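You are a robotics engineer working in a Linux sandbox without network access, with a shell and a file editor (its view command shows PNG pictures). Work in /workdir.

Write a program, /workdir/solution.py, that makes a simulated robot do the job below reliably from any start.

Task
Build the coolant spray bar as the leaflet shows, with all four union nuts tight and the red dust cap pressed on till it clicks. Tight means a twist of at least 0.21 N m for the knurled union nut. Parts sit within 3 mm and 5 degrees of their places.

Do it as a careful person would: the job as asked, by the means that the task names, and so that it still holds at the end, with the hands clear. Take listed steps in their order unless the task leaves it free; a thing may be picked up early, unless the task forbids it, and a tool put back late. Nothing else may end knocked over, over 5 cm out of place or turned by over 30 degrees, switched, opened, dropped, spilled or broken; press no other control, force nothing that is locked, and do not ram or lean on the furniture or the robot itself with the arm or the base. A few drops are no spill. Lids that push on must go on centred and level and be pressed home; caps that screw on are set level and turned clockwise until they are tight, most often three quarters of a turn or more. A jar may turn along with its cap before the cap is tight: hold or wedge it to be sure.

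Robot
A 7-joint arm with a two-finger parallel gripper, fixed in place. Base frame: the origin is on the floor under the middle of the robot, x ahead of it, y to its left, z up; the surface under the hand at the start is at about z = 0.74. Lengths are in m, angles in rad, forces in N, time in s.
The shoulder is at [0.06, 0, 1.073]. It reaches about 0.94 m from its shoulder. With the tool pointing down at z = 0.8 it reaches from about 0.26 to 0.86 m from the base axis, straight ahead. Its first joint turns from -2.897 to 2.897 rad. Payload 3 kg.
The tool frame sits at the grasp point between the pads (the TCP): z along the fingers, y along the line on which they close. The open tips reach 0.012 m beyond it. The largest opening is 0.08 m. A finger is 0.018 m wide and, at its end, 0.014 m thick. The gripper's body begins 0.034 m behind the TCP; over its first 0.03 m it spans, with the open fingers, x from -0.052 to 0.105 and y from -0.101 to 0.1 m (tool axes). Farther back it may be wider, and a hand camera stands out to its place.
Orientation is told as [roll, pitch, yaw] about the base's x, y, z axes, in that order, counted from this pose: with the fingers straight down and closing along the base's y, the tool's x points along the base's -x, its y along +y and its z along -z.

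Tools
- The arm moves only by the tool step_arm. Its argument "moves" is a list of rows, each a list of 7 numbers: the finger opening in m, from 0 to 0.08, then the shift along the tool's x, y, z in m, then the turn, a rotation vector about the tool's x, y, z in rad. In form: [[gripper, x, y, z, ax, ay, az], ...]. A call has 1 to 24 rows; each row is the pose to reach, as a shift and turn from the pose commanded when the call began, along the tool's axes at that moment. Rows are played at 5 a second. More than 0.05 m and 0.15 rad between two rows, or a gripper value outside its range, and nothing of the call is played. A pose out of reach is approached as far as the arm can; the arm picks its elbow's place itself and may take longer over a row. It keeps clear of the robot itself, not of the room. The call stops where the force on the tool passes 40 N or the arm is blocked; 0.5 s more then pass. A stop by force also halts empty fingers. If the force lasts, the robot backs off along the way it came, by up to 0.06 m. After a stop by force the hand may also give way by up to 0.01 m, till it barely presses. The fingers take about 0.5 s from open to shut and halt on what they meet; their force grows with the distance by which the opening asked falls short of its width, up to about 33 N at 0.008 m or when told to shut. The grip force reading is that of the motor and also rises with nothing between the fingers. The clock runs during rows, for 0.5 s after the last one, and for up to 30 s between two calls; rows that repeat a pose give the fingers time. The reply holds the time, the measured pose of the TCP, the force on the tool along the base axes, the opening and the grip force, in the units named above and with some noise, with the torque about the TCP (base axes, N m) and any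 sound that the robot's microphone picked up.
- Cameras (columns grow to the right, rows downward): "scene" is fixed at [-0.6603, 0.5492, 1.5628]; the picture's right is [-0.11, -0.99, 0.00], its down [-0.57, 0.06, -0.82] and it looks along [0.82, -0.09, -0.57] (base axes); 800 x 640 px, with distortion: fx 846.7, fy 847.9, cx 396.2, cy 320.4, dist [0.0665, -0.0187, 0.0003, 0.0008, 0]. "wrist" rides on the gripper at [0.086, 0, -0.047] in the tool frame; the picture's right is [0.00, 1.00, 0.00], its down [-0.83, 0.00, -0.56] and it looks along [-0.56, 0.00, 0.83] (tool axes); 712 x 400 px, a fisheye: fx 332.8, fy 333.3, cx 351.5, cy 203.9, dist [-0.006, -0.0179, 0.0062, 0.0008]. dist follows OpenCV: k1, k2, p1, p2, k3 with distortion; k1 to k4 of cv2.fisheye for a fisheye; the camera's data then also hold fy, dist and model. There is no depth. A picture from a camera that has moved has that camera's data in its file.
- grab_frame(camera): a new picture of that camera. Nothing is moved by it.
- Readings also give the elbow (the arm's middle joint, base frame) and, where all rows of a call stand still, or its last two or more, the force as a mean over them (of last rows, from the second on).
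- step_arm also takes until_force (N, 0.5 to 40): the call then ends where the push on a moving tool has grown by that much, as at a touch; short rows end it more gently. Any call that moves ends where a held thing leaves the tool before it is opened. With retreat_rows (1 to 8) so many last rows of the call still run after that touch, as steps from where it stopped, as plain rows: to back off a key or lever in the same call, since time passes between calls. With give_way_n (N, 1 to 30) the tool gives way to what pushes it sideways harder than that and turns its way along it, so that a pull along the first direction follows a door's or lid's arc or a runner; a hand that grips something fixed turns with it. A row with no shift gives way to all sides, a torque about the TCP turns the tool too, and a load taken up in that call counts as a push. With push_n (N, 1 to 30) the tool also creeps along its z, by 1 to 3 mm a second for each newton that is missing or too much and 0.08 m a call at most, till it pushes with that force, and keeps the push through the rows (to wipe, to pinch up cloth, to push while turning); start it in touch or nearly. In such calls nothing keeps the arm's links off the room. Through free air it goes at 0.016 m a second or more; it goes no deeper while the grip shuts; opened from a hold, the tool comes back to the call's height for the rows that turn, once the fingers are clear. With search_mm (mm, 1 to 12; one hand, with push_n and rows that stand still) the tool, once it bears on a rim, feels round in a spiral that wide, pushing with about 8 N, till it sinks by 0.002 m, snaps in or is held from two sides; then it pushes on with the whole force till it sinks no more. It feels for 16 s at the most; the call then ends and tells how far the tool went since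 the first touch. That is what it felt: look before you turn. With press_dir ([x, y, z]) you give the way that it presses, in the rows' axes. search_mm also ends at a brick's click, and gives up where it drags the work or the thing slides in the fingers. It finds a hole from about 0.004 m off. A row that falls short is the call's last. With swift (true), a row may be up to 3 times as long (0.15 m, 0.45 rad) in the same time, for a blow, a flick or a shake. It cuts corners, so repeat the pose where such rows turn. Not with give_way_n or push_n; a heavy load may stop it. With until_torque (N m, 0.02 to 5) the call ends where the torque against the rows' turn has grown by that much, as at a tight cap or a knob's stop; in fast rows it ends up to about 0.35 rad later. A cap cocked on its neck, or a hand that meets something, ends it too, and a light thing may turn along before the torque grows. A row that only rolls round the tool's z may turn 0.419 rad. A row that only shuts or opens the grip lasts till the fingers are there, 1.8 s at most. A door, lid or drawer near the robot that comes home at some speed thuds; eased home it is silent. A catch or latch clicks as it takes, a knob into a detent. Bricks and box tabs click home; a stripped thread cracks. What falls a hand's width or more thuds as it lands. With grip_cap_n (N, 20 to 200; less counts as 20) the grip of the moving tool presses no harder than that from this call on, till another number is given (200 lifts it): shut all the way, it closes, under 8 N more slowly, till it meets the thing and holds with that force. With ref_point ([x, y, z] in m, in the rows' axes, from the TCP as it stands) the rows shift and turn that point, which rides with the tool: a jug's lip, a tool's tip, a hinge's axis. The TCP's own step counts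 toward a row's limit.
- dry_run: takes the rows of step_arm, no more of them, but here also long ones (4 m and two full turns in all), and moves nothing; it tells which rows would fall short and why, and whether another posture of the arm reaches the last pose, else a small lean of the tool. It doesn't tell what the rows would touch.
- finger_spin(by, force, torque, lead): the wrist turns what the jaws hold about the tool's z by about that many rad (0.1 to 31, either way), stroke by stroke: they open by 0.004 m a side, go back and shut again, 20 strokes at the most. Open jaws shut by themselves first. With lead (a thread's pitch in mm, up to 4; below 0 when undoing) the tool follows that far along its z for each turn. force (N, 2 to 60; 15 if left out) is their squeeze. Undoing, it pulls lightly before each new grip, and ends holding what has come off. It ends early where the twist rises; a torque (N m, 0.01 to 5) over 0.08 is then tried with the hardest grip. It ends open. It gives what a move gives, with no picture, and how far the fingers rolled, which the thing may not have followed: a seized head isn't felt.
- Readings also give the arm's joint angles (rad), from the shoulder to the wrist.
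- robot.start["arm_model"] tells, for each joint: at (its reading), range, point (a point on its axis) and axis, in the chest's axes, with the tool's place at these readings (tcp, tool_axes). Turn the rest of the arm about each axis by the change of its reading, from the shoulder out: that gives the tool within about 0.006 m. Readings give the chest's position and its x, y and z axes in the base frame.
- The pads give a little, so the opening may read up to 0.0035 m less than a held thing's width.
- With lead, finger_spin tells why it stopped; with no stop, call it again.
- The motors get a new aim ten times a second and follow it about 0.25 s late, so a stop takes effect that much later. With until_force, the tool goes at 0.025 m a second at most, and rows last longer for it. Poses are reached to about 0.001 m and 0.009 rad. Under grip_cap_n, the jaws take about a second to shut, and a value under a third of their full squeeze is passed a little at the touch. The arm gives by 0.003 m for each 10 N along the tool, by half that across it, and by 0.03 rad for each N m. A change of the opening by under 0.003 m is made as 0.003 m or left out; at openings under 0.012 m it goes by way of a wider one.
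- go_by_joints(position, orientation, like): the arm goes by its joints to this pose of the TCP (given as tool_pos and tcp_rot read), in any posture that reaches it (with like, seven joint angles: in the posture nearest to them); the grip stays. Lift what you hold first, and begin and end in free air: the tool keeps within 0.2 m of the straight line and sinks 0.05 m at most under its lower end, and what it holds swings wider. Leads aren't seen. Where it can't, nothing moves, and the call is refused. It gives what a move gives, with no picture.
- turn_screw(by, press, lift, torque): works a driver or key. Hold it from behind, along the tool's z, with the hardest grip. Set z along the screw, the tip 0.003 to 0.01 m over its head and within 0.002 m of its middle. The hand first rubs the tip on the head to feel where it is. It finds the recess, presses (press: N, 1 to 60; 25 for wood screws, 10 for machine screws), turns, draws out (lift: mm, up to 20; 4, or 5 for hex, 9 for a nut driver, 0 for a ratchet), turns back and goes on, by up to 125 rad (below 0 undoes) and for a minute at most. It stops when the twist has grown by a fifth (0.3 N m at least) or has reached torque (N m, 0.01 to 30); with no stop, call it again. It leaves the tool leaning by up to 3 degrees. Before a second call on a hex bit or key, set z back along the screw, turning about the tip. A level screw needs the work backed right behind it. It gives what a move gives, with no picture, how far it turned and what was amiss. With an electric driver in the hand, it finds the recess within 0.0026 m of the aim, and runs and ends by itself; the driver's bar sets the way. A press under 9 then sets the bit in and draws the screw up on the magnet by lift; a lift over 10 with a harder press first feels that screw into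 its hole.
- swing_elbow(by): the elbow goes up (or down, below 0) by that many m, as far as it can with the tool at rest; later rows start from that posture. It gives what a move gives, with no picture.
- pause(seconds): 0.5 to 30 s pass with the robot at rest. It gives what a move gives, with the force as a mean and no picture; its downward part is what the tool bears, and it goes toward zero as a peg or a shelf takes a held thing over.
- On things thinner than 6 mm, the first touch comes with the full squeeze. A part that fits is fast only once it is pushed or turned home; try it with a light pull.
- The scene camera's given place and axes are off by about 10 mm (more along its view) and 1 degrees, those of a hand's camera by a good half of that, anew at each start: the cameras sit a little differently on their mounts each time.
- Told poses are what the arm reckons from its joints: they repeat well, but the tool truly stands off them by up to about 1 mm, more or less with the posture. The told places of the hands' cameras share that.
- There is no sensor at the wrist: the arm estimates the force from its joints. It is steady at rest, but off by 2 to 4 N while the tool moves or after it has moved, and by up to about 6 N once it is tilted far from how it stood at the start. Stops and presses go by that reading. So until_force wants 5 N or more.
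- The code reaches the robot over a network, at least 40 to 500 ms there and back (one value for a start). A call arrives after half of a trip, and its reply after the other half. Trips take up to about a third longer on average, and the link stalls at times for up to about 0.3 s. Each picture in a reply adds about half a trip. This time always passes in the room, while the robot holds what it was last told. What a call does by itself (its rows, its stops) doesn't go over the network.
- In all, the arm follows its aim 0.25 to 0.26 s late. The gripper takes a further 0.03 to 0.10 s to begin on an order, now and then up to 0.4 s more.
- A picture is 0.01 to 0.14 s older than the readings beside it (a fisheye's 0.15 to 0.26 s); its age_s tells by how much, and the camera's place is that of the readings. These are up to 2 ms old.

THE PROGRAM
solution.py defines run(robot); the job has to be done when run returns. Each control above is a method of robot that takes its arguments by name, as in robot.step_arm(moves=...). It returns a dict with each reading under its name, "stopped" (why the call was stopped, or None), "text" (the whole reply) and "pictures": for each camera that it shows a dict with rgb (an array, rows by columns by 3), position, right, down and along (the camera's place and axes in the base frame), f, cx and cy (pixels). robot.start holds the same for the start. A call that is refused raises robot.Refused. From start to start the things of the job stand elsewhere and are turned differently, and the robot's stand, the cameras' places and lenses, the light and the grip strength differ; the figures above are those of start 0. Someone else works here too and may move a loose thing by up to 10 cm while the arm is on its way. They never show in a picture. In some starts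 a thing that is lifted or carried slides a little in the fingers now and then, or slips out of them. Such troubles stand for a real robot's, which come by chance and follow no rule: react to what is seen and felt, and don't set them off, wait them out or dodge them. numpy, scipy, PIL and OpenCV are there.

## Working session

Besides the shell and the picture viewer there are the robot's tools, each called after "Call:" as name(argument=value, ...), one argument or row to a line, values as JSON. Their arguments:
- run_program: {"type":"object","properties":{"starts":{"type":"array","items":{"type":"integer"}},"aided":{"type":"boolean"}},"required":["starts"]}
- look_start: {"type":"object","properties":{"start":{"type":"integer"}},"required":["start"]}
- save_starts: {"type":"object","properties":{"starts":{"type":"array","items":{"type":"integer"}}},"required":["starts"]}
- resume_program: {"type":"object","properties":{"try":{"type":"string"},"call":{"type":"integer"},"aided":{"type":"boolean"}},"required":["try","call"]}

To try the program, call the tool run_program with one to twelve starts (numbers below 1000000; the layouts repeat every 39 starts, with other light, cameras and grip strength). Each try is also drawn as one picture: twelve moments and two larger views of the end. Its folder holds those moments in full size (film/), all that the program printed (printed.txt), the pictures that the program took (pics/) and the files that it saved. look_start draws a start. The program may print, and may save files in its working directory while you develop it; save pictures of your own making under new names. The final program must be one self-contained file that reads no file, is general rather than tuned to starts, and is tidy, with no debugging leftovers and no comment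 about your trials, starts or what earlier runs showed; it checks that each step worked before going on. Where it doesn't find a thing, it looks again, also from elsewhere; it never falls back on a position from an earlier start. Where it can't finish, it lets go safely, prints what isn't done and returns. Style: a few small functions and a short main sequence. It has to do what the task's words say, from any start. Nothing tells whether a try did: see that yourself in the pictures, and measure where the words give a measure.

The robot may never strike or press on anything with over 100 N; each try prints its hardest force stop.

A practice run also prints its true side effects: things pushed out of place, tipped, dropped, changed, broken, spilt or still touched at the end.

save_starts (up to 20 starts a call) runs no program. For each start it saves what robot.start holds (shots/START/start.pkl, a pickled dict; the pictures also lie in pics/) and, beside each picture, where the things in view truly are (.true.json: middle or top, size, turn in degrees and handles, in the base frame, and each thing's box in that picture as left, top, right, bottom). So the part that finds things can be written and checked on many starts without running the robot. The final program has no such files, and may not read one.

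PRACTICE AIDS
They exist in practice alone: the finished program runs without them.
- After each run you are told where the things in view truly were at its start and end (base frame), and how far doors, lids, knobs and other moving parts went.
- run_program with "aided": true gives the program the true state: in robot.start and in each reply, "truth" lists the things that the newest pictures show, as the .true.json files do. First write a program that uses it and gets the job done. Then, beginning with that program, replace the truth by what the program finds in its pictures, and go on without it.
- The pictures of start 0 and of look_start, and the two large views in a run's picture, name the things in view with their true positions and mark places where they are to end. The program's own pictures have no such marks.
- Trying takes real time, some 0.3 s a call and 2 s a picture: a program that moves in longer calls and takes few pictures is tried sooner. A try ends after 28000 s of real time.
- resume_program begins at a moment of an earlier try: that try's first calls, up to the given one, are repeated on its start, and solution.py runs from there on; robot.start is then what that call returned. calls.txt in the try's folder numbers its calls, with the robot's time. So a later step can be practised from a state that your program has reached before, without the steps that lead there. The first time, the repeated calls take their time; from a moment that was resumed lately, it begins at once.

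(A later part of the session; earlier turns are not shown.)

```bash
cd /workdir; cat src/d_big.py src/e_part.py src/f_arm.py
```

```text
# ---------------------------------------------------------------- the bar, the boards and the leaflet

CELL = 0.004
MAP_CORNER = np.array([-0.3, -1.0])
MAP_SHAPE = (350, 500)
MAP_PLACES = (MAP_CORNER + CELL * grid(*map(np.arange, MAP_SHAPE))).reshape(*MAP_SHAPE, 2)


def map_at(chart, places):
    return sample(chart, ((places - MAP_CORNER) / CELL)[..., ::-1])


def top_view(views, masks, height):
    """A map of the share of views whose mask is set there, and one of how closely the views see each place."""
    places = np.dstack([MAP_PLACES, np.broadcast_to(BENCH + height, MAP_SHAPE)])
    shown, seen = 0, 0
    for view, mask in zip(views, masks):
        pixels = view.project(places)
        weight = sample(view.clear, pixels) / np.square(places - view.pose[0]).sum(2)
        shown, seen = shown + weight * sample(mask, pixels), seen + weight
    return np.float32(shown / (seen + 1e-6)), seen


def colour_map(views, colour, height):
    return top_view(views, [view.colour[colour] for view in views], height)[0]


def find_rectangles(inside, outside, size, count):
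    """The best places (x, y, yaw) for rectangles that are filled with one map and ringed by the other."""
    half = int((np.hypot(*size[:2]) / 2 + 0.02) / CELL)
    offsets = CELL * grid(*[np.arange(-half, half + 1)] * 2)
    yaws, scores = np.radians(np.arange(0, 180, 3)), []
    for yaw in yaws:
        beyond = (abs(offsets @ about(2, yaw)[:2, :2]) - size[:2] / 2).max(1).reshape(2 * half + 1, -1)
        masks = beyond < 0, (beyond > 0) & (beyond < 0.02)
        scores.append(sum(cv2.filter2D(image, -1, np.float32(mask / mask.sum()))
                          for image, mask in zip((inside, outside), masks)))
    best, turns, found = np.max(scores, 0), np.argmax(scores, 0), []
    for _ in range(count):
        cell = np.unravel_index(best.argmax(), MAP_SHAPE)
        found.append([*(MAP_CORNER + CELL * np.array(cell)), yaws[turns[cell]]])
        cv2.circle(best, (int(cell[1]), int(cell[0])), int(max(0.05, 0.8 * size[1]) / CELL), 0, -1)
    return found


def fit_flat(views, outline, guess, reaches=(12, 8, 5, 3, 2, 2)):
    """Fits a thing that rests on the bench; gives its (x, y, yaw) and how well it fits (0 to 1)."""
    place = align(views, outline, lambda x: flat_pose(*x), guess, [0.01, 0.01, 0.1], reaches)
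    hits = edge_hits(views, outline, flat_pose(*place))
    return place, hits.sum() / (len(hits) + 20)


def calibrate(views, guesses, mount):
    """Fits the bar together with the camera's mount on the hand; gives the bar's pose, the mount and the fit."""
    def pose_of(x):
        for view in views:
            view.set_mount(x[4:])
        return np.array([x[0], x[1], BENCH + x[3]]), about(2, x[2])

    spread = [0.02, 0.02, 0.1, MM] + [0.004, 0.004, 0.01] + [0.01] * 3
    fits = [align(views, bar_outline, pose_of, np.r_[guess, 0, mount], spread, (20, 14, 10, 7, 5, 3, 2, 2))
            for guess in guesses]
    merits = [edge_hits(views, bar_outline, pose_of(x)).mean() for x in fits]
    best = fits[np.nanargmax(merits + [-1]) % len(fits)]
    return pose_of(best), best[4:], np.nanmax(merits + [0])


def bar_guesses(views):
    other = top_view(views, [~view.colour["green"] for view in views], 0.02)[0]
    return find_rectangles(other, colour_map(views, "green", 0.02), PLATE_SIZE, 3)


def both_ways(place):
    return [place, np.add(place, [0, 0, np.pi])]


def find_boards(views):
    dark, green = (colour_map(views, colour, BOARD_SIZE[2]) for colour in ("dark", "green"))
    fits = [fit_flat(views, board_outline, guess) for guess in find_rectangles(dark, green, BOARD_SIZE, 4)]
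    return sorted(fits, key=lambda fit: -fit[1])[:2]


def find_leaflet(views):
    pale, green = (colour_map(views, colour, 0.0) for colour in ("pale", "green"))
    strip = np.array([LEAFLET_SIZE[0], 0.03])
    fits = []
    for x, y, yaw in find_rectangles(pale, green, strip, 5):
        yaw += np.pi * (about(2, yaw)[:2, 1] @ [x, y] < 0)
        foot = to_world(flat_pose(x, y, yaw), np.array([0, -strip[1] / 2, 0]))
        fits.append(fit_flat(views, leaflet_outline, [*foot[:2], yaw], (20, 12, 8, 5, 3, 2)))
    return max(fits, key=lambda fit: fit[1])



def find_bench_top(views):
    """A map of how far each place lies inside the green bench's edge."""
    green = cv2.morphologyEx(np.uint8(colour_map(views, "green", 0.0) > 0.6), cv2.MORPH_OPEN, np.ones((5, 5)))
    _, labels, sizes, _ = cv2.connectedComponentsWithStats(green)
    large = (sizes[:, -1] > 0.1 * green.sum())[labels] & (green > 0)
    top = cv2.fillConvexPoly(np.zeros_like(green), cv2.convexHull(cv2.findNonZero(np.uint8(large))), 1)
    return CELL * cv2.distanceTransform(top, cv2.DIST_L2, 5)

# ---------------------------------------------------------------- the small parts

KINDS = {"blue": ["strainer"], "brass": ["jet", "nut"], "red": ["cap"], "plain": ["valve", "tail", "nut"]}
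LYING = {"valve": 76, "strainer": 76, "tail": 96, "jet": 102, "nut": 90, "cap": 90}
GOOD_FIT = 0.28
STEM = {"valve": 0.013, "strainer": 0.013, "tail": 0.004, "jet": 0.004, "nut": 0, "cap": 0}


@dataclass(eq=False)
class Part:
    kind: str
    pose: tuple
    sunk: float = 0.0
    fit: float = 0.0
    evidence: float = 0.0

    @property
    def shape(self):
        return SHAPES[self.kind]

    @property
    def size(self):
        return [2 * self.shape.radius, self.shape.height]

    @property
    def axis(self):
        return self.pose[1][:, 2]

    @property
    def middle(self):
        return self.pose[0] + self.axis * self.shape.height / 2

    @property
    def floor(self):
        """The height of the surface round the part."""
        return self.pose[0][2] + self.shape.lowest(np.arccos(np.clip(self.axis[2], -1, 1))) + self.sunk

    @property
    def cloud(self):
        return to_world(self.pose, self.shape.rims[0])

    def holds(self, spot):
        """Whether the spot, seen from above, lies on the part."""
        points = np.c_[np.tile(spot, (9, 1)), self.middle[2] + np.linspace(-0.02, 0.02, 9)]
        return distance_to(points, self.pose, self.size).min() < -MM

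    def outline(self, eye):
        points, tangents = self.shape(eye)
        shown = points[:, 2] > self.sunk - 1e-4
        return points[shown], tangents[shown]


def rest_pose(kind, floor, x, y, azimuth, tilt):
    """The pose of a part that touches the floor, its middle over (x, y) and its top tilted towards the azimuth."""
    shape, rotation = SHAPES[kind], about(2, azimuth) @ about(1, tilt)
    return np.array([x, y, floor - shape.lowest(tilt)]) - rotation[:, 2] * [1, 1, 0] * shape.height / 2, rotation


def postures(kind, floor, leaning):
    """The ways (floor, depth in a hole, azimuth, tilt) in which a part may rest on the floor."""
    tilts = np.radians([25, 45, 65, 115, 135, 155] if leaning else [LYING[kind]])
    ways = [(floor, 0, *angles) for angles in grid(np.radians(np.arange(0, 360, 15)), tilts)]
    if not leaning:
        ways += [(floor, 0, 0, 0), (floor, 0, 0, np.pi)]
        ways += [(floor - STEM[kind], STEM[kind], 0, 0)] * bool(floor > BENCH and STEM[kind])
    return ways


def best_shift(views, part, shifts):
    """How well the best of the shifts lays the part's outline on the pictures, and that shift."""
    merit = 0
    for view in views:
        points, tangents = part.outline(to_local(part.pose, view.pose[0]))
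        pixels, normals = view.normals(to_world(part.pose, points[::2]), tangents[::2] @ part.pose[1].T)
        moves = view.project(part.middle + shifts) - view.project(part.middle)
        seen = sample(view.clear, pixels)
        merit = merit + (agreement(view.soft_grain, pixels + moves[:, None], normals) - 0.15) @ seen
    return merit.max(), shifts[merit.argmax()]


def colour_shares(views, clouds):
    """For each view, the shares of the parts' colours among the pixels that the clouds cover."""
    shares = []
    for view in views:
        inside = view.covered(clouds) & view.clear
        shares.append([(view.colour[colour] & inside).sum() / (inside.sum() + 1) for colour in KINDS])
    return np.array(shares)


def weigh(views, part):
    """Notes how well the part fits (0 to 1) and how much it explains, letting each picture be a little off."""
    def pose_of(shift):
        return part.pose[0] + shift, part.pose[1]

    hits = [edge_hits([view], part.outline, pose_of(
        align([view], part.outline, pose_of, np.zeros(3), [0.15 * MM] * 3, (3, 2)))) for view in views]
    shares = colour_shares(views, [part.cloud[part.shape.rims[0][:, 2] > part.sunk - 1e-4]]).mean(0)
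    right_colour = part.kind in list(KINDS.values())[np.argmax([*shares[:-1], 0.13])]
    expected = [0.7 * len(part.outline(to_local(part.pose, view.pose[0]))[0]) for view in views]
    part.fit = right_colour * np.prod([h.sum() / max(len(h), n) for h, n in zip(hits, expected)]) ** (1 / len(views))
    part.evidence = right_colour * (np.concatenate(hits) - 0.25).sum()
    return part


def identify(views, kinds, spot, floors, leaning=False):
    """The part, of one of the kinds, that best explains the pictures of the spot."""
    shifts, rough, fitted = grid(*[np.arange(-8, 9) * MM] * 2, [0]), [], []
    for kind in kinds:
        for floor, sunk, azimuth, tilt in (way for floor in floors for way in postures(kind, floor, leaning)):
            part = Part(kind, rest_pose(kind, floor, *spot, azimuth, tilt), sunk)
            merit, shift = best_shift(views, part, shifts)
            rough.append((merit, part, [floor, *(spot + shift[:2]), azimuth, tilt]))
    for _, part, start in sorted(rough, key=lambda entry: -entry[0])[:6]:
        spread = [0.2 * MM, 0.003, 0.003, 0.2, 0.2 if leaning else 1e-4]
        place = align(views, part.outline, lambda x: rest_pose(part.kind, *x), start, spread, (4, 3, 2))
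        part.pose = rest_pose(part.kind, start[0], *place[1:4], place[4] if leaning else start[4])
        fitted.append(weigh(views, part))
    return max(fitted, key=lambda part: part.evidence)

# ---------------------------------------------------------------- the arm

def bearing_of(points):
    return np.arctan2(points[..., 1], points[..., 0] - SHOULDER[0])


def reach_of(points):
    return np.hypot(points[..., 1], points[..., 0] - SHOULDER[0])


def polar(bearing, reach, height):
    return np.stack(np.broadcast_arrays(SHOULDER[0] + reach * np.cos(bearing), reach * np.sin(bearing), height), -1)


def attitude(angles):
    """The tool's rotation matrix for its roll, pitch and yaw."""
    return Rotation.from_euler("xyz", angles).as_matrix() @ FINGERS_DOWN


def stance_of(position, rotation):
    """Position, roll, pitch and yaw, the yaw counted so that the wrist can turn through it."""
    stance = np.concatenate([position, Rotation.from_matrix(rotation @ FINGERS_DOWN).as_euler("xyz")], -1)
    lowest = bearing_of(position) - 0.75 * np.pi
    stance[..., 5] = lowest + (stance[..., 5] - lowest) % (2 * np.pi)
    return stance


def raised(stance, height):
    return stance + [0, 0, height, 0, 0, 0]


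class Kinematics:
    def __init__(self, start):
        model, chest = start["arm_model"], np.array(start["chest position"])
        self.zero, self.limits = np.array(model["at"]), np.array(model["range"]).T
        self.points, self.axes = np.array(model["point"]) + chest, unit(np.array(model["axis"]))
        self.tool = np.array(model["tcp"]) + chest, np.array(model["tool_axes"]).T

    def forward(self, joints):
        rotation, shift, points, axes = np.tile(np.eye(3), (len(joints), 1, 1)), 0, [], []
        for point, axis, angles in zip(self.points, self.axes, (joints - self.zero).T):
            points.append(rotation @ point + shift)
            axes.append(rotation @ axis)
            rotation = rotation @ turn(axis * angles[:, None])
            shift = points[-1] - rotation @ point
        return rotation @ self.tool[0] + shift, rotation @ self.tool[1], np.stack(points, 1), np.stack(axes, 1)

    def solve(self, stances):
        """Elbow-up joint angles for the stances, and the room they leave to the limits (below 0: out of reach)."""
        rest = np.tile([0, 0.6, 0, 1.7, 0, 0.8, 0], (len(stances), 1))
        rest[:, 0] = bearing_of(stances)
        rest[:, 6] = np.clip(rest[:, 0] - stances[:, 5], *self.limits[:, 6])
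        joints, wanted = rest.copy(), attitude(stances[:, 3:])
        for pull in [0.3] * 22 + [0] * 10:
            position, rotation, points, axes = self.forward(joints)
            twist = Rotation.from_matrix(wanted @ rotation.swapaxes(1, 2)).as_rotvec()
            error = np.c_[stances[:, :3] - position, 0.3 * twist][..., None]
            slopes = np.concatenate([np.cross(axes, position[:, None] - points), 0.3 * axes], 2)
            drift = ((rest - joints) * pull * [1, 0.1, 1, 0.1, 0.15, 0.15, 0.05])[..., None]
            gain = slopes.swapaxes(1, 2) @ slopes + 3e-4 * np.eye(6)
            step = (drift + slopes @ np.linalg.solve(gain, error - slopes.swapaxes(1, 2) @ drift))[..., 0]
            joints = np.clip(joints + step / np.maximum(1, abs(step).max(1, keepdims=True) / 0.4), *self.limits)
        room = np.minimum(joints - self.limits[0], self.limits[1] - joints).min(1)
        return joints, np.where(np.linalg.norm(error, axis=(1, 2)) < MM, room, -1)


class Arm:
    """The robot's controls, with its latest readings."""

    def __init__(self, robot):
        self.robot, self.kinematics = robot, Kinematics(robot.start)
        self.opening, self.mount, self.held, self.clicked = WIDE_OPEN, np.zeros(6), None, False
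        self.read(robot.start)

    def read(self, reply):
        self.reply, self.width, self.joints = reply, reply["grip_width"], np.array(reply["joint angles"])
        self.pose = np.array(reply["tool_pos"]), attitude(reply["tcp_rot"])
        self.stance = stance_of(*self.pose)
        self.stance[5] += 2 * np.pi * round((self.joints[0] - self.joints[6] - self.stance[5]) / (2 * np.pi))
        self.clicked |= any(sound in str(reply.get("heard")) for sound in ("click", "snap"))
        return reply["stopped"]

    def play(self, shifts, twists=0.0, **guards):
        """Plays shifts and turns given along the base axes; tells why the arm stopped, if it did."""
        shifts, twists = np.broadcast_arrays(np.array(shifts, float), twists)
        rows = np.c_[np.full(len(shifts), self.opening), shifts @ self.pose[1], twists @ self.pose[1]]
        return self.read(self.robot.step_arm(moves=rows.tolist(), **guards))

    def follow(self, stances, **guards):
        """Goes through the stances, one a row, and rests at the last."""
        stances = np.vstack([stances, stances[-1]])
        for rows in np.array_split(stances, -(-len(stances) // 24)):
            twists = Rotation.from_matrix(attitude(rows[:, 3:]) @ self.pose[1].T).as_rotvec()
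            if self.play(rows[:, :3] - self.pose[0], twists, **guards):
                raise Trouble(f"the arm was stopped: {self.reply['stopped']}")

    def settle(self, stance, tolerance):
        """Goes to a stance close by, again and again till the hand lands on it."""
        for _ in range(6):
            if np.linalg.norm((stance - self.stance) * [1, 1, 0, 0.03, 0.03, 0]) > tolerance:
                self.follow(rows_through([self.stance, stance])[1:] if np.ptp(stance - self.stance) > 0.03 else stance[None])

    def lift_elbow(self):
        if abs(self.joints[2]) > 0.45:
            self.read(self.robot.swing_elbow(by=0.3))

    def shift(self, vector, step=0.02, **guards):
        count = int(np.clip(np.ceil(np.linalg.norm(vector) / step), 1, 24))
        return self.play(np.linspace(0, vector, count + 1)[1:], **guards)

    def lower(self, height, force, step=0.002):
        """Lowers the TCP to the height, or till it meets the force; tells how much is left to go."""
        while self.stance[2] - height > 0.0003:
            depth = min(self.stance[2] - height, 24 * step)
            if self.shift(-depth * UP, step, until_force=force) or depth < 24 * step:
                break
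        return self.stance[2] - height

    def grip(self, opening, **options):
        self.opening = opening
        self.play(np.zeros((2, 3)), **options)

    def look(self):
        self.read(self.robot.pause(seconds=0.5))
        return View(self.robot.grab_frame(camera="wrist")["pictures"]["wrist"], self.pose, self.width, self.mount)
```

```bash
cd /workdir; cat src/g_plan.py src/h_survey.py
```

```text
# ---------------------------------------------------------------- keeping clear

def box_skin(low, high, spacing):
    counts = np.ceil(np.subtract(high, low) / spacing).astype(int) + 1
    points = grid(*map(np.linspace, low, high, counts))
    return points[((points == low) | (points == high)).any(1)] * MM


LOOSE_TOP = BENCH + 0.068
FINGER_SKIN = np.vstack([box_skin(*FINGER[0], 5), box_skin(*FINGER[1], 10)])
HAND_SKIN = np.vstack([box_skin(*box, spacing) for box, spacing in zip(HAND, (11, 12, 25))])


def distance_to(points, pose, size):
    """Signed distances to a box (three sizes) or a cylinder (two sizes) that stands at the pose."""
    x, y, z = np.moveaxis(to_local([np.float32(a) for a in pose], points), -1, 0)
    sides = [np.hypot(x, y)] if len(size) == 2 else [x, y]
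    beyond = [abs(a) - float(extent) / 2 for a, extent in zip([*sides, z - float(size[-1]) / 2], size)]
    return np.sqrt(sum(np.maximum(a, 0) ** 2 for a in beyond)) + np.minimum(np.max(beyond, 0), 0)


def box_pieces(pose, size, count=4):
    """A box as clouds of corner points, cut small because the lens bends long edges."""
    corners = grid([0, 1], [0, 1], [0, count])
    return [to_world(pose, ((corners + cell) / count - [0.5, 0.5, 0]) * size)
            for cell in grid(range(count), range(count), [0])]


class Bench:
    """What is known to stand on the bench."""

    def __init__(self):
        self.top, self.clutter = None, np.ones(MAP_SHAPE, np.float32)
        self.bar, self.leaflet, self.boards = None, None, []
        self.loose, self.stacks = [], [[] for _ in PORTS]
        self.home, self.done = None, set()

    def move_bar(self, pose):
        for part in (part for stack in self.stacks for part in stack):
            part.pose = compose(pose, relative(self.bar, part.pose))
        self.bar = pose

    def on_board(self, places, margin=0.0):
        inside = [abs((places - board[0][:2]) @ board[1][:2, :2]) < BOARD_SIZE[:2] / 2 - margin for board in self.boards]
        return np.all(inside, -1).any(0)

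    def floors(self, spot):
        """The heights on which a part near the spot may rest."""
        return [BENCH] * bool(~self.on_board(spot, 0.005)) + [BENCH + BOARD_SIZE[2]] * bool(self.on_board(spot, -0.005))

    def screens(self):
        """The bar and the leaflet, as clouds of points."""
        along, up = np.meshgrid(np.linspace(-0.51, 0.51, 9), np.linspace(-0.01, 1.01, 6))
        sheet = to_world(self.leaflet, np.dstack([along, up, up]) * LEAFLET_SIZE)
        shade = to_world(self.leaflet, np.dstack([along, 1.2 * up, 0 * up]) * LEAFLET_SIZE)
        clouds = [side[i:i + 2, k:k + 2].reshape(-1, 3) for side in (sheet, shade) for i, k in np.ndindex(5, 8)]
        clouds += box_pieces(self.bar, PLATE_SIZE) + box_pieces(self.bar, BLOCK_SIZE)
        for port, stack in zip(PORTS, self.stacks):
            clouds += [part.cloud for part in stack + [Part("port", compose(self.bar, (port, np.eye(3))))]]
        return clouds

    def solids(self, skip=()):
        lean = about(0, -np.arctan2(*LEAFLET_SIZE[1:]))
        slab = compose(self.leaflet, (lean @ [0, 0.05, -0.05], lean))
        solids = [(slab, [LEAFLET_SIZE[0] + 0.01, 0.11, np.hypot(*LEAFLET_SIZE[1:]) + 0.06])]
        solids += [(board, BOARD_SIZE) for board in self.boards]
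        if "bar" not in skip:
            solids += [(self.bar, PLATE_SIZE), (self.bar, BLOCK_SIZE)]
            solids += [(compose(self.bar, (port * [1, 1, 0], np.eye(3))), [0.022, port[2]]) for port in PORTS]
        parts = self.loose + [part for stack in self.stacks for part in stack]
        return solids + [(part.pose, part.size) for part in parts if part not in skip]

    def gaps(self, points, skip=(), within=0.03):
        """The distance from each point to the nearest thing, up to a limit."""
        points = np.float32(points)
        heights = points[..., 2] - BENCH
        gaps = np.minimum(np.minimum(heights, within), np.maximum(map_at(self.clutter, points[..., :2]), heights - 0.04))
        for pose, size in self.solids(skip):
            middle = np.float32(to_world(pose, UP * size[-1] / 2))
            near = np.square(points - middle).sum(-1) < (np.linalg.norm(size) / 2 + within) ** 2
            gaps[near] = np.minimum(gaps[near], distance_to(points[near], pose, size))
        return gaps


def hand_points(stances, opening, load):
    fingers = [(FINGER_SKIN + [0, opening / 2, 0]) * [1, side, 1] for side in (-1, 1)]
    return stances[:, None, :3] + np.vstack([HAND_SKIN, *fingers, *load]) @ attitude(stances[:, 3:]).swapaxes(1, 2)


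def room_for(arm, bench, stances, opening, skip=(), load=()):
    """For each stance, how far the hand and its load stay from things, and the joints from their limits."""
    joints, joint_room = arm.kinematics.solve(stances)
    gap, fine = np.full(len(stances), -1.0), joint_room > 0.15
    if fine.any():
        hand = bench.gaps(hand_points(stances[fine], opening, load), skip)
        hand[:, :len(HAND_SKIN)] -= 0.002
        links = arm.kinematics.forward(joints[fine])[2]
        forearm = bench.gaps(np.linspace(links[:, 3], links[:, 5], 6, axis=1), within=0.12) - 0.085
        gap[fine] = np.minimum(hand.min(1), forearm.min(1))
    return gap, joint_room


def headroom(stances, opening, load=()):
    """How far the hand and its load are above all that may lie loose."""
    return hand_points(stances, opening, load)[..., 2].min(1) - LOOSE_TOP


def rows_through(corners):
    rows = [corners[0]]
    for a, b in zip(corners, corners[1:]):
        count = max(np.linalg.norm((b - a)[:3]) / 0.035, np.linalg.norm((b - a)[3:]) / 0.12)
        rows += list(np.linspace(a, b, int(np.ceil(count)) + 1)[1:]) + [b] * bool(count > 0.5)
    return np.array(rows)


def travel(arm, bench, goal):
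    """Goes up, across on the lowest clear route, and down to the goal stance."""
    turning, opening = np.linspace(arm.stance, goal, 12), max(arm.opening, arm.width)
    load = [arm.held.cloud[::3]] if arm.held else []
    lowest = max((turning[:, 2] - headroom(turning, opening, load)).max(), min(arm.stance[2], goal[2]))
    detours = grid([0, 0.015, 0.03, 0.05, 0.08, 0.12, 0.2], [0, 0.05, 0.1, 0.18])
    for rise, inward in sorted(detours, key=lambda detour: 2 * detour[0] + detour[1]):
        corners = np.array([arm.stance, arm.stance, goal, goal])
        corners[:, 2] = np.maximum(corners[:, 2], lowest + rise)
        corners[1:3, :3] = polar(bearing_of(corners), np.maximum(reach_of(corners) - inward, 0.35), corners[:, 2])[1:3]
        if room_for(arm, bench, rows_through(corners), opening, load=load)[0].min() > 0.01:
            arm.follow(rows_through([arm.stance, *corners, goal]))
            return
    raise Trouble("there is no clear way")


def vantage(arm, bench, point, distance, seen_from, pitches):
    """A stance that aims the camera at the point, from a side that the earlier views do not cover."""
    angles = grid([0], pitches, np.linspace(-np.pi, np.pi, 18, endpoint=False))
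    rotations = attitude(angles)
    sights = rotations @ CAMERA[1][:, 2]
    near = [part for part in bench.loose if part.holds(point[:2])]
    open_sight = bench.gaps(point - sights[:, None] * np.linspace(0.008, 0.06, 9)[:, None], near).min(1)
    for distance in distance * np.array([1, 1.15, 1.3, 1.7, 2.2]):
        stances = stance_of(point - distance * sights - rotations @ CAMERA[0], rotations)
        gap, joint_room = room_for(arm, bench, stances, arm.opening)
        likeness = np.max([sights @ unit(point - view.pose[0]) for view in seen_from] or [0 * gap], 0)
        effort = abs(stances[:, 3:] - arm.stance[3:]).sum(1) + 3 * abs(angles[:, 1])
        cost = 4 * np.maximum(likeness, 0.5) + 0.1 * effort - 250 * np.minimum(open_sight, 0.01)
        fine = (gap > 0.013) & (joint_room > 0.3) & (headroom(stances, arm.opening) > 0)
        if fine.any():
            return stances[fine][cost[fine].argmin()]
    raise Trouble("there is no place to look from")


def look_at(arm, bench, point, distance, seen_from=(), pitches=(-0.3, 0, 0.3)):
    travel(arm, bench, vantage(arm, bench, point, distance, seen_from, pitches))
    arm.lift_elbow()
    return arm.look()

# ---------------------------------------------------------------- looking round

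PATCH = 0.045


def pan(arm, bearings, reach=0.46, height=1.1):
    """Pictures from high above the near side of the bench."""
    views = []
    for bearing in sorted(bearings, reverse=bool(bearing_of(arm.stance) > np.mean(bearings))):
        lifted = raised(arm.stance, max(min(height, 0.92) - arm.stance[2], 0))
        inward = np.r_[polar(bearing_of(lifted), min(reach_of(lifted), 0.7), height), lifted[3:]]
        arm.follow(rows_through([arm.stance, lifted, inward, np.r_[polar(bearing, reach, height), 0, 0, bearing]]))
        arm.lift_elbow()
        views.append(arm.look())
    return views


def find_bar(arm, bench):
    """Pans wider and wider till the bar is in sight."""
    views, ahead = [], bearing_of(arm.stance)
    for sweep in ([-25, 0, 25], [-50, 50], [-75, 75]):
        views += pan(arm, ahead + np.radians(sweep))
        bar, mount, fit = calibrate(views, sum(map(both_ways, bar_guesses(views)), []), arm.mount)
        if fit > 0.33:
            bench.move_bar(bar)
            arm.mount = mount
            return
    raise Trouble("the bar is not in sight")


def study_bar(arm, bench, far_views):
    """Looks at the bar from all sides, which also tells how the camera sits on the hand."""
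    views = []
    for distance, pitch in [(0.32, 0.15), (0.26, -0.15), (0.2, 0), (0.16, -0.45), (0.16, 0.45), (0.16, 0), (0.16, -0.45), (0.16, 0.45)]:
        views.append(look_at(arm, bench, bench.bar[0] + UP * 0.04, distance, views[-3:], [pitch]))
        bar, arm.mount, fit = calibrate(views + far_views[1:-1], [place_of(bench.bar)], arm.mount)
        bench.move_bar(bar)
    bar, arm.mount, fit = calibrate(views + far_views, both_ways(place_of(bench.bar)), arm.mount)
    bench.move_bar(bar)
    if fit < 0.42:
        raise Trouble("the bar is not where it seemed to be")


def find_furniture(bench, views):
    (leaflet, leaflet_fit), boards = find_leaflet(views), find_boards(views)
    if min(leaflet_fit, boards[-1][1]) < 0.3:
        raise Trouble("the leaflet or a board is not in sight")
    bench.leaflet, bench.boards = flat_pose(*leaflet), [flat_pose(*place) for place, _ in boards]
    bench.top = find_bench_top(views)


def standing_out(view, bench):
    """The view narrowed to the free bench top, and its pixels that show neither bench nor board."""
    ground = view.on_plane(np.dstack(np.indices(view.light.shape)[::-1]), BENCH)[..., :2]
    view = view.without(bench.screens())
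    view.clear &= map_at(bench.top, ground) > 0.006
    boards = view.covered([piece for board in bench.boards for piece in box_pieces(board, BOARD_SIZE)])
    usual = np.where(boards, view.light, np.median(view.light[boards]) if boards.any() else 0)
    bright = view.light > 1.2 * cv2.medianBlur(np.uint8(np.clip(usual, 20, 255)), 91) + 6
    coloured = view.colour["blue"] | view.colour["brass"] | view.colour["red"]
    return view, coloured | ~view.colour["green"] & (~boards | bright)


def find_blobs(views, masks, bench):
    """A map of what stands out a little above the bench and the boards."""
    share = top_view(views, masks, bench.on_board(MAP_PLACES) * BOARD_SIZE[2] + 0.008)[0]
    rims = cv2.findContours(np.uint8((share > 0.55) & (bench.top > 0)), cv2.RETR_EXTERNAL, cv2.CHAIN_APPROX_NONE)[0]
    return cv2.drawContours(np.zeros(MAP_SHAPE, np.uint8), rims, -1, 1, -1)


def find_spots(views, masks, bench):
    """Places within reach where something small seems to lie, the plainest first."""
    bulk = cv2.GaussianBlur(np.float32(find_blobs(views, masks, bench) * (bench.clutter > 0.006)), (0, 0), 1.3)
    peaks = (bulk > 0.25) & (bulk == cv2.dilate(bulk, np.ones((5, 5)))) & (reach_of(MAP_PLACES) < 0.93)
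    return list(MAP_PLACES[peaks][np.argsort(-bulk[peaks])])


def find_clutter(views, masks, bench):
    """A map of the distance to anything too large to be a part."""
    disc = cv2.getStructuringElement(cv2.MORPH_ELLIPSE, (11, 11))
    large = cv2.morphologyEx(find_blobs(views, masks, bench), cv2.MORPH_OPEN, disc)
    return CELL * np.minimum(cv2.distanceTransform(1 - large, cv2.DIST_L2, 5), 100)


def name_spot(views, bench, spot):
    """The part that lies at the spot, if there is one."""
    floors = bench.floors(spot)
    patch = [np.r_[spot, 0] + grid([-0.012, 0.012], [-0.012, 0.012], [min(floors), max(floors) + 0.015])]
    shares = colour_shares(views, patch).max(0)
    groups = [KINDS[colour] for colour, share in zip(KINDS, shares) if share > 0.03]
    parts = [identify(views, kinds, spot, floors) for kinds in groups]
    if max([part.fit for part in parts] or [1]) < 0.45:
        leaning = [identify(views, kinds, spot, floors, True) for kinds in groups]
        parts += [part for part in leaning if part.fit > max(0.4, *(1.25 * other.fit for other in parts))]
    return max((part for part in parts if part.fit > GOOD_FIT), key=lambda part: part.evidence, default=None)


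def recognise(views, bench, centre):
    """The parts that close views show round the centre."""
    views, masks = zip(*(standing_out(view, bench) for view in views))
    found, tried = [], []
    while len(tried) < 12:
        rest = [view.without([part.cloud for part in found]) for view in views]
        spots = [spot for spot in find_spots(rest, masks, bench) + [centre]
                 if np.linalg.norm(spot - centre) < PATCH + 0.015 and not near_any(spot, tried, 0.007)]
        if not spots:
            break
        tried.append(spots[0])
        if not any(part.holds(spots[0]) for part in found):
            part = name_spot(rest, bench, spots[0])
            found += [part] if part and not any(other.holds(part.middle[:2]) for other in found) else []
    return found


def near_any(spot, others, distance):
    return any(np.linalg.norm(spot - other) < distance for other in others)


def inspect(arm, bench, centre):
    """Looks closely at a patch of the bench from two sides and notes the parts in it anew."""
    views = []
    for _ in range(2):
        views.append(look_at(arm, bench, np.r_[centre, max(bench.floors(centre)) + 0.01], 0.15, views))
    found = [part for part in recognise(views, bench, centre) if np.linalg.norm(part.middle[:2] - centre) < PATCH + 0.01]
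    bench.loose = found + [part for part in bench.loose if np.linalg.norm(part.middle[:2] - centre) > PATCH
                           and not any(other.holds(part.middle[:2]) for other in found)]


def search_bench(arm, bench, aside=0.0):
    """Looks over the whole bench and then closely at all that is not accounted for."""
    bearings = bearing_of(bench.bar[0]) + np.radians([-40, -20, 0, 20, 40]) + aside
    views = pan(arm, bearings, 0.42, 1.05) + pan(arm, bearings, 0.66, 1.05)
    views, masks = zip(*(standing_out(view, bench) for view in views))
    bench.clutter = find_clutter(views, masks, bench)
    spots, seen = find_spots(views, masks, bench), []
    bench.loose = [part for part in bench.loose if near_any(part.middle[:2], spots, 0.02)]
    spots = find_spots([view.without([part.cloud for part in bench.loose]) for view in views], masks, bench)
    for spot in sorted(spots, key=lambda spot: abs(bearing_of(spot) - bearing_of(arm.stance))):
        if not near_any(spot, seen, PATCH - 0.01) and not any(part.holds(spot) for part in bench.loose):
            inspect(arm, bench, spot)
            seen.append(spot)


def take_stock(arm, bench, kinds):
    """Searches till there is a loose part for each of the kinds, three times at most."""
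    for aside in (0, 0.15, -0.15):
        if Counter(kinds) - Counter(part.kind for part in bench.loose):
            search_bench(arm, bench, aside)


def survey(arm, bench):
    find_bar(arm, bench)
    views = pan(arm, bearing_of(bench.bar[0]) + np.radians([-40, -20, 0, 20, 40]))
    find_furniture(bench, views)
    study_bar(arm, bench, views)
    find_furniture(bench, views)
```

```bash
cd /workdir; cat src/i_grasp.py src/k_main.py
```

```text
# ---------------------------------------------------------------- choosing grasps

# The stretch of each part that the pads may hold, and the opening that this reads.
WAIST = {"valve": (0.013, 0.022), "strainer": (0.013, 0.022), "tail": (0.014, 0.034), "jet": (0.0065, 0.0205),
         "nut": (0.004, 0.018), "cap": (0.002, 0.018)}
WIDTH = {"valve": 0.017, "strainer": 0.017, "tail": 0.011, "jet": 0.011, "nut": 0.029, "cap": 0.016}
# Heights of a part's foot above the top of its port: where it meets what it goes into, and where it comes to rest.
ENTRY = {"valve": 0.0, "strainer": 0.0, "tail": 0.009, "jet": 0.009, "nut": 0.03, "cap": 0.048}
SEAT = {"valve": -0.013, "strainer": -0.013, "tail": 0.005, "jet": 0.005, "nut": -0.0025, "cap": 0.034}
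THREAD = 0.0055
# How far above a part's foot the fingertips have to stay as it goes in.
FREE_END = {"valve": 0.014, "strainer": 0.014, "tail": 0.012, "jet": 0.0072, "nut": 0.009, "cap": 0.004}
PAD = grid([-9, 9], [0], [-6, 12]) * MM
SPARE = 0.001
PLAY = 0.008


@dataclass
class Move:
    """A part's way to a goal. The hold is the place of its foot in the tool frame, and the tool's pitch against it."""
    part: Part
    goal: Part
    hold: np.ndarray
    pick: np.ndarray
    place: np.ndarray


def held_pose(hold):
    return hold[:3], FINGERS_DOWN @ about(1, -hold[3])


def hold_of(pose):
    return np.r_[pose[0], np.arctan2(pose[1][0, 2], -pose[1][2, 2])]


def stances_for(foot, yaws, tilt, hold):
    """The stances, one for each heading, in which the held part has its foot there and that tilt."""
    rotations = attitude(grid([0], [tilt + hold[3]], yaws))
    return stance_of(foot - rotations @ hold[:3], rotations)


def seated(bench, kind, port, lower=0.0):
    """The part as it is to sit at the port."""
    return Part(kind, (to_world(bench.bar, PORTS[port] + (SEAT[kind] - lower) * UP), np.eye(3)), STEM[kind])


def destination(bench, kind, port):
    """The seated part, with a floor under which the fingertips must not reach."""
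    return Part(kind, seated(bench, kind, port).pose, FREE_END[kind] - SPARE)


def headings(part):
    """The headings of the hand that close the fingers level and across the part, by the tilt that it has for them."""
    tilt, azimuth = np.arccos(np.clip(part.axis[2], -1, 1)), np.arctan2(part.axis[1], part.axis[0])
    if np.sin(tilt) < 0.1:
        return {tilt: np.radians(np.arange(0, 360, 15))}
    return {tilt: [azimuth], -tilt: [azimuth + np.pi]}


def pad_place(kind, lean, ends):
    """The hold that grips the longest stretch and keeps the pads off the floors, and that length."""
    rotation, places = about(1, lean) @ FINGERS_DOWN, grid(np.arange(-14, 14.1, 0.5), [0], np.arange(-12, 45, 0.5)) * MM
    low, high = WAIST[kind]
    x, _, z = ((np.outer([*np.linspace(low, high, 15), 0.005], UP) - places[:, None]) @ rotation).T
    depth = np.minimum(0.009 - abs(x), 0.009 - abs(z - 0.003))
    length = np.clip(depth[:-1] / 0.0025, 0, 1).mean(0) * (high - low)
    merit = length - 0.15 * np.hypot(x[7], z[7] - 0.003) - (kind in ("jet", "tail")) * (depth[-1] > -0.0024)
    for part, tilt in ends:
        lowest = ((places[:, None] + PAD @ rotation.T) @ about(1, tilt)[2]).min(1)
        merit[part.pose[0][2] + lowest < part.floor + SPARE - 1e-5] = -1
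    best = merit.argmax()
    return np.r_[-places[best] @ rotation, lean], length[best] * (merit[best] > -0.5)


def strain(arm, bench, stances, kind, skip):
    """How awkward each stance is for the hand round a part of that kind; infinite where it cannot be taken."""
    gap, joint_room = room_for(arm, bench, stances, WIDTH[kind] + PLAY, skip)
    cost = np.where(gap > 0.0003, 15 * np.maximum(0.4 - joint_room, 0) + 0.05 * abs(stances[:, 5] - arm.stance[5]), np.inf)
    if np.isfinite(cost).any():
        fine = np.isfinite(cost)
        gap = room_for(arm, bench, raised(stances[fine], 0.005), WIDTH[kind] + PLAY, skip)[0]
        cost[fine] += np.clip(0.005 - gap, 0, 0.01) / MM
    return cost


def plan_move(arm, bench, part, goal, limit, skip=()):
    """The easiest way, with a cost under the limit, to take the part to the goal in one grasp."""
    starts, ends, options, best = headings(part), headings(goal), [], None
    for first, last, pitch in grid(list(starts), list(ends), np.radians(np.arange(-40, 57, 4))):
        final = (pitch - first + last + np.pi) % (2 * np.pi) - np.pi
        if -1.0 < final < 1.35:
            options.append((pitch ** 2 + (2 if final < 0 else 1.2) * final ** 2, first, last, pitch - first))
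    for cost, first, last, lean in sorted(options):
        if cost >= limit:
            break
        hold, length = pad_place(part.kind, lean, [(part, first), (goal, last)])
        cost, stances = cost + (0.5 * max(0.007 - length, 0) / MM if length > 0.002 else np.inf), []
        for end, yaws, tilt in ((part, starts[first], first), (goal, ends[last], last)):
            if cost < limit:
                choice = stances_for(end.pose[0], yaws, tilt, hold)
                costs = strain(arm, bench, choice, part.kind, [part, *skip])
                cost, stances = cost + costs.min(), stances + [choice[costs.argmin()]]
        if cost < limit:
            best, limit = Move(part, goal, hold, *stances), cost
    return best


def free_spots(bench, near, count=5):
    """Places (floor, x, y) well within reach that have room for a part and the hand round it."""
    spots = MAP_PLACES[::4, ::4][bench.top[::4, ::4] > 0.05]
    spots = spots[(abs(reach_of(spots) - 0.56) < 0.12) & (bench.on_board(spots, 0.035) | ~bench.on_board(spots, -0.03))]
    floors = BENCH + bench.on_board(spots) * BOARD_SIZE[2]
    ring = 0.045 * about(2, np.radians(np.arange(0, 360, 20)))[..., 0]
    around = np.c_[spots, floors + 0.012][:, None] + np.vstack([ring, ring / 2])
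    cost = np.linalg.norm(spots - near, axis=1) + 40 * (0.012 - bench.gaps(around, within=0.012)).max(1)
    for _ in range(count):
        best = cost.argmin()
        yield floors[best], *spots[best]
        cost += np.linalg.norm(spots - spots[best], axis=1) < 0.05


def plan_detour(arm, bench, part, port, limit):
    """A move that lays the part down in a place from which it can reach the port."""
    if not plan_move(arm, bench, part, part, limit):
        return None
    tilts = np.radians([0] if part.axis[2] > 0.5 else [LYING[part.kind], 100])
    for floor, x, y in free_spots(bench, part.middle[:2]):
        for tilt, aside in grid(tilts, np.radians([75, -75, 40, -40, 105, -105, 0] if tilts[0] else [0])):
            azimuth = bearing_of(np.array([x, y])) + aside
            left, settled = (Part(part.kind, rest_pose(part.kind, floor, x, y, azimuth, t)) for t in (tilt, tilts[0]))
            move = plan_move(arm, bench, part, left, limit)
            if move and plan_move(arm, bench, settled, destination(bench, part.kind, port), 7, [part, *bench.stacks[port]]):
                return move


def moves_towards(arm, bench, kind, port):
    """Moves that bring a part of the kind nearer to the port, or None where there is none; the simplest first."""
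    goal, skip = destination(bench, kind, port), bench.stacks[port] * (kind != "nut")
    parts = sorted((part for part in bench.loose if part.kind == kind), key=lambda part: (part.fit < 0.4, -part.axis[2]))
    for limit in (7.5, 14):
        yield from (plan_move(arm, bench, part, goal, limit, skip) for part in parts)
        yield from (plan_detour(arm, bench, part, port, limit) for part in parts)
        for part in parts:
            near = [other for other in bench.loose if 0 < np.linalg.norm(other.middle - part.middle) < 0.07]
            if not plan_move(arm, bench, part, part, limit) and plan_move(arm, bench, part, part, limit, near):
                near.sort(key=lambda other: np.linalg.norm(other.middle - part.middle))
                yield from (plan_detour(arm, bench, other, port, limit) for other in near)

# ---------------------------------------------------------------- the job

def place(arm, bench, kind, port):
    """Seats a part of the kind at the port, after any moves that this needs first."""
    arm.clicked = False
    if kind == "nut" and not is_seated(arm, bench, bench.stacks[port][-1], port):
        raise Trouble(f"the {bench.stacks[port][-1].kind} does not stand upright")
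    for _ in range(4):
        wanted = sum(step[:2] == (place, kind) for step in steps_left(bench))
        take_stock(arm, bench, [kind] * wanted)
        move = next(filter(None, moves_towards(arm, bench, kind, port)), None)
        if not move:
            bench.loose = [part for part in bench.loose if part.kind != kind]
            break
        pick(arm, bench, move)
        if not move.goal.sunk:
            put_down(arm, bench, move.place, move.goal.floor)
            continue
        insert(arm, bench, move, port)
        bench.stacks[port].append(seated(bench, kind, port))
        if not is_seated(arm, bench, bench.stacks[port][-1], port):
            raise Trouble(f"the {kind} is not seated")
        return
    raise Trouble(f"there is no {kind} that can be taken")


def prepare(arm, bench, *_):
    """Finds everything, and draws the bar nearer if a port is out of reach."""
    survey(arm, bench)
    take_stock(arm, bench, [kind for action, kind, _ in steps_left(bench) if action is place])
    bench.home = bench.home or bench.bar
    for _ in range(2):
        if reach_of(to_world(bench.bar, PORTS)).max() > 0.792 and not any(bench.stacks):
            drag_bar(arm, bench, berth_for(bench, bench.home))
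            survey(arm, bench)


STEPS = ([(prepare, "body", 0), (place, "valve", 0)] + [(place, "strainer", port) for port in (1, 2, 3)]
         + [(place, "tail", 0)] + [(place, "jet", port) for port in (1, 2, 3)]
         + [(action, "nut", port) for action in (place, tighten) for port in range(4)]
         + [(place, "cap", 0), (press, "cap", 0)])


def steps_left(bench):
    return [step for step in STEPS if step not in bench.done]


def back_off(arm, bench):
    """Lifts the hand and lays down whatever is in the fingers."""
    if not arm.held and arm.opening < arm.width - 0.003:
        arm.grip(min(arm.width + PLAY, WIDE_OPEN))
    arm.shift(UP * max(0.88 - arm.stance[2], 0.01), 0.008)
    if arm.held and arm.width > 0.005:
        floor, x, y = next(free_spots(bench, arm.stance[:2]))
        stances = stances_for([x, y, floor + 0.02], np.radians(np.arange(0, 360, 15)), 0, np.zeros(4))
        put_down(arm, bench, stances[strain(arm, bench, stances, arm.held.kind, []).argmin()], floor)
    arm.held, arm.opening = None, WIDE_OPEN


def review(arm, bench, port):
    """Notes which of the port's parts are really in place, from the top down."""
    stack = bench.stacks[port]
    captive = 3 * ((place, "nut", port) in bench.done)
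    while len(stack) > captive and not is_seated(arm, bench, stack[-1], port):
        bench.done.discard((place, stack.pop().kind, port))
    bench.done |= {(place, part.kind, port) for part in stack}


def work(arm, bench):
    """Does the steps in their order; a step that goes wrong is tried again, a few times."""
    failures, upset = Counter(), None
    while steps_left(bench) and max(failures.values(), default=0) < 6:
        action, kind, port = step = steps_left(bench)[0]
        try:
            if upset is not None:
                back_off(arm, bench)
                if action is not prepare:
                    review(arm, bench, upset)
                upset = None
            else:
                action(arm, bench, kind, port)
                bench.done.add(step)
        except (Trouble, arm.robot.Refused) as trouble:
            print(f"port {port + 1}: {trouble}")
            failures[step] += 1
            upset = port
            if isinstance(trouble, BarMoved):
                bench.done.discard(STEPS[0])


def run(robot):
    arm, bench = Arm(robot), Bench()
    work(arm, bench)
    with suppress(Trouble, robot.Refused):
        back_off(arm, bench)
    arm.opening = WIDE_OPEN
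    arm.shift(UP * 0.08)
    for action, kind, port in steps_left(bench):
        print(f"not done: {action.__name__} the {kind} (port {port + 1})")
```

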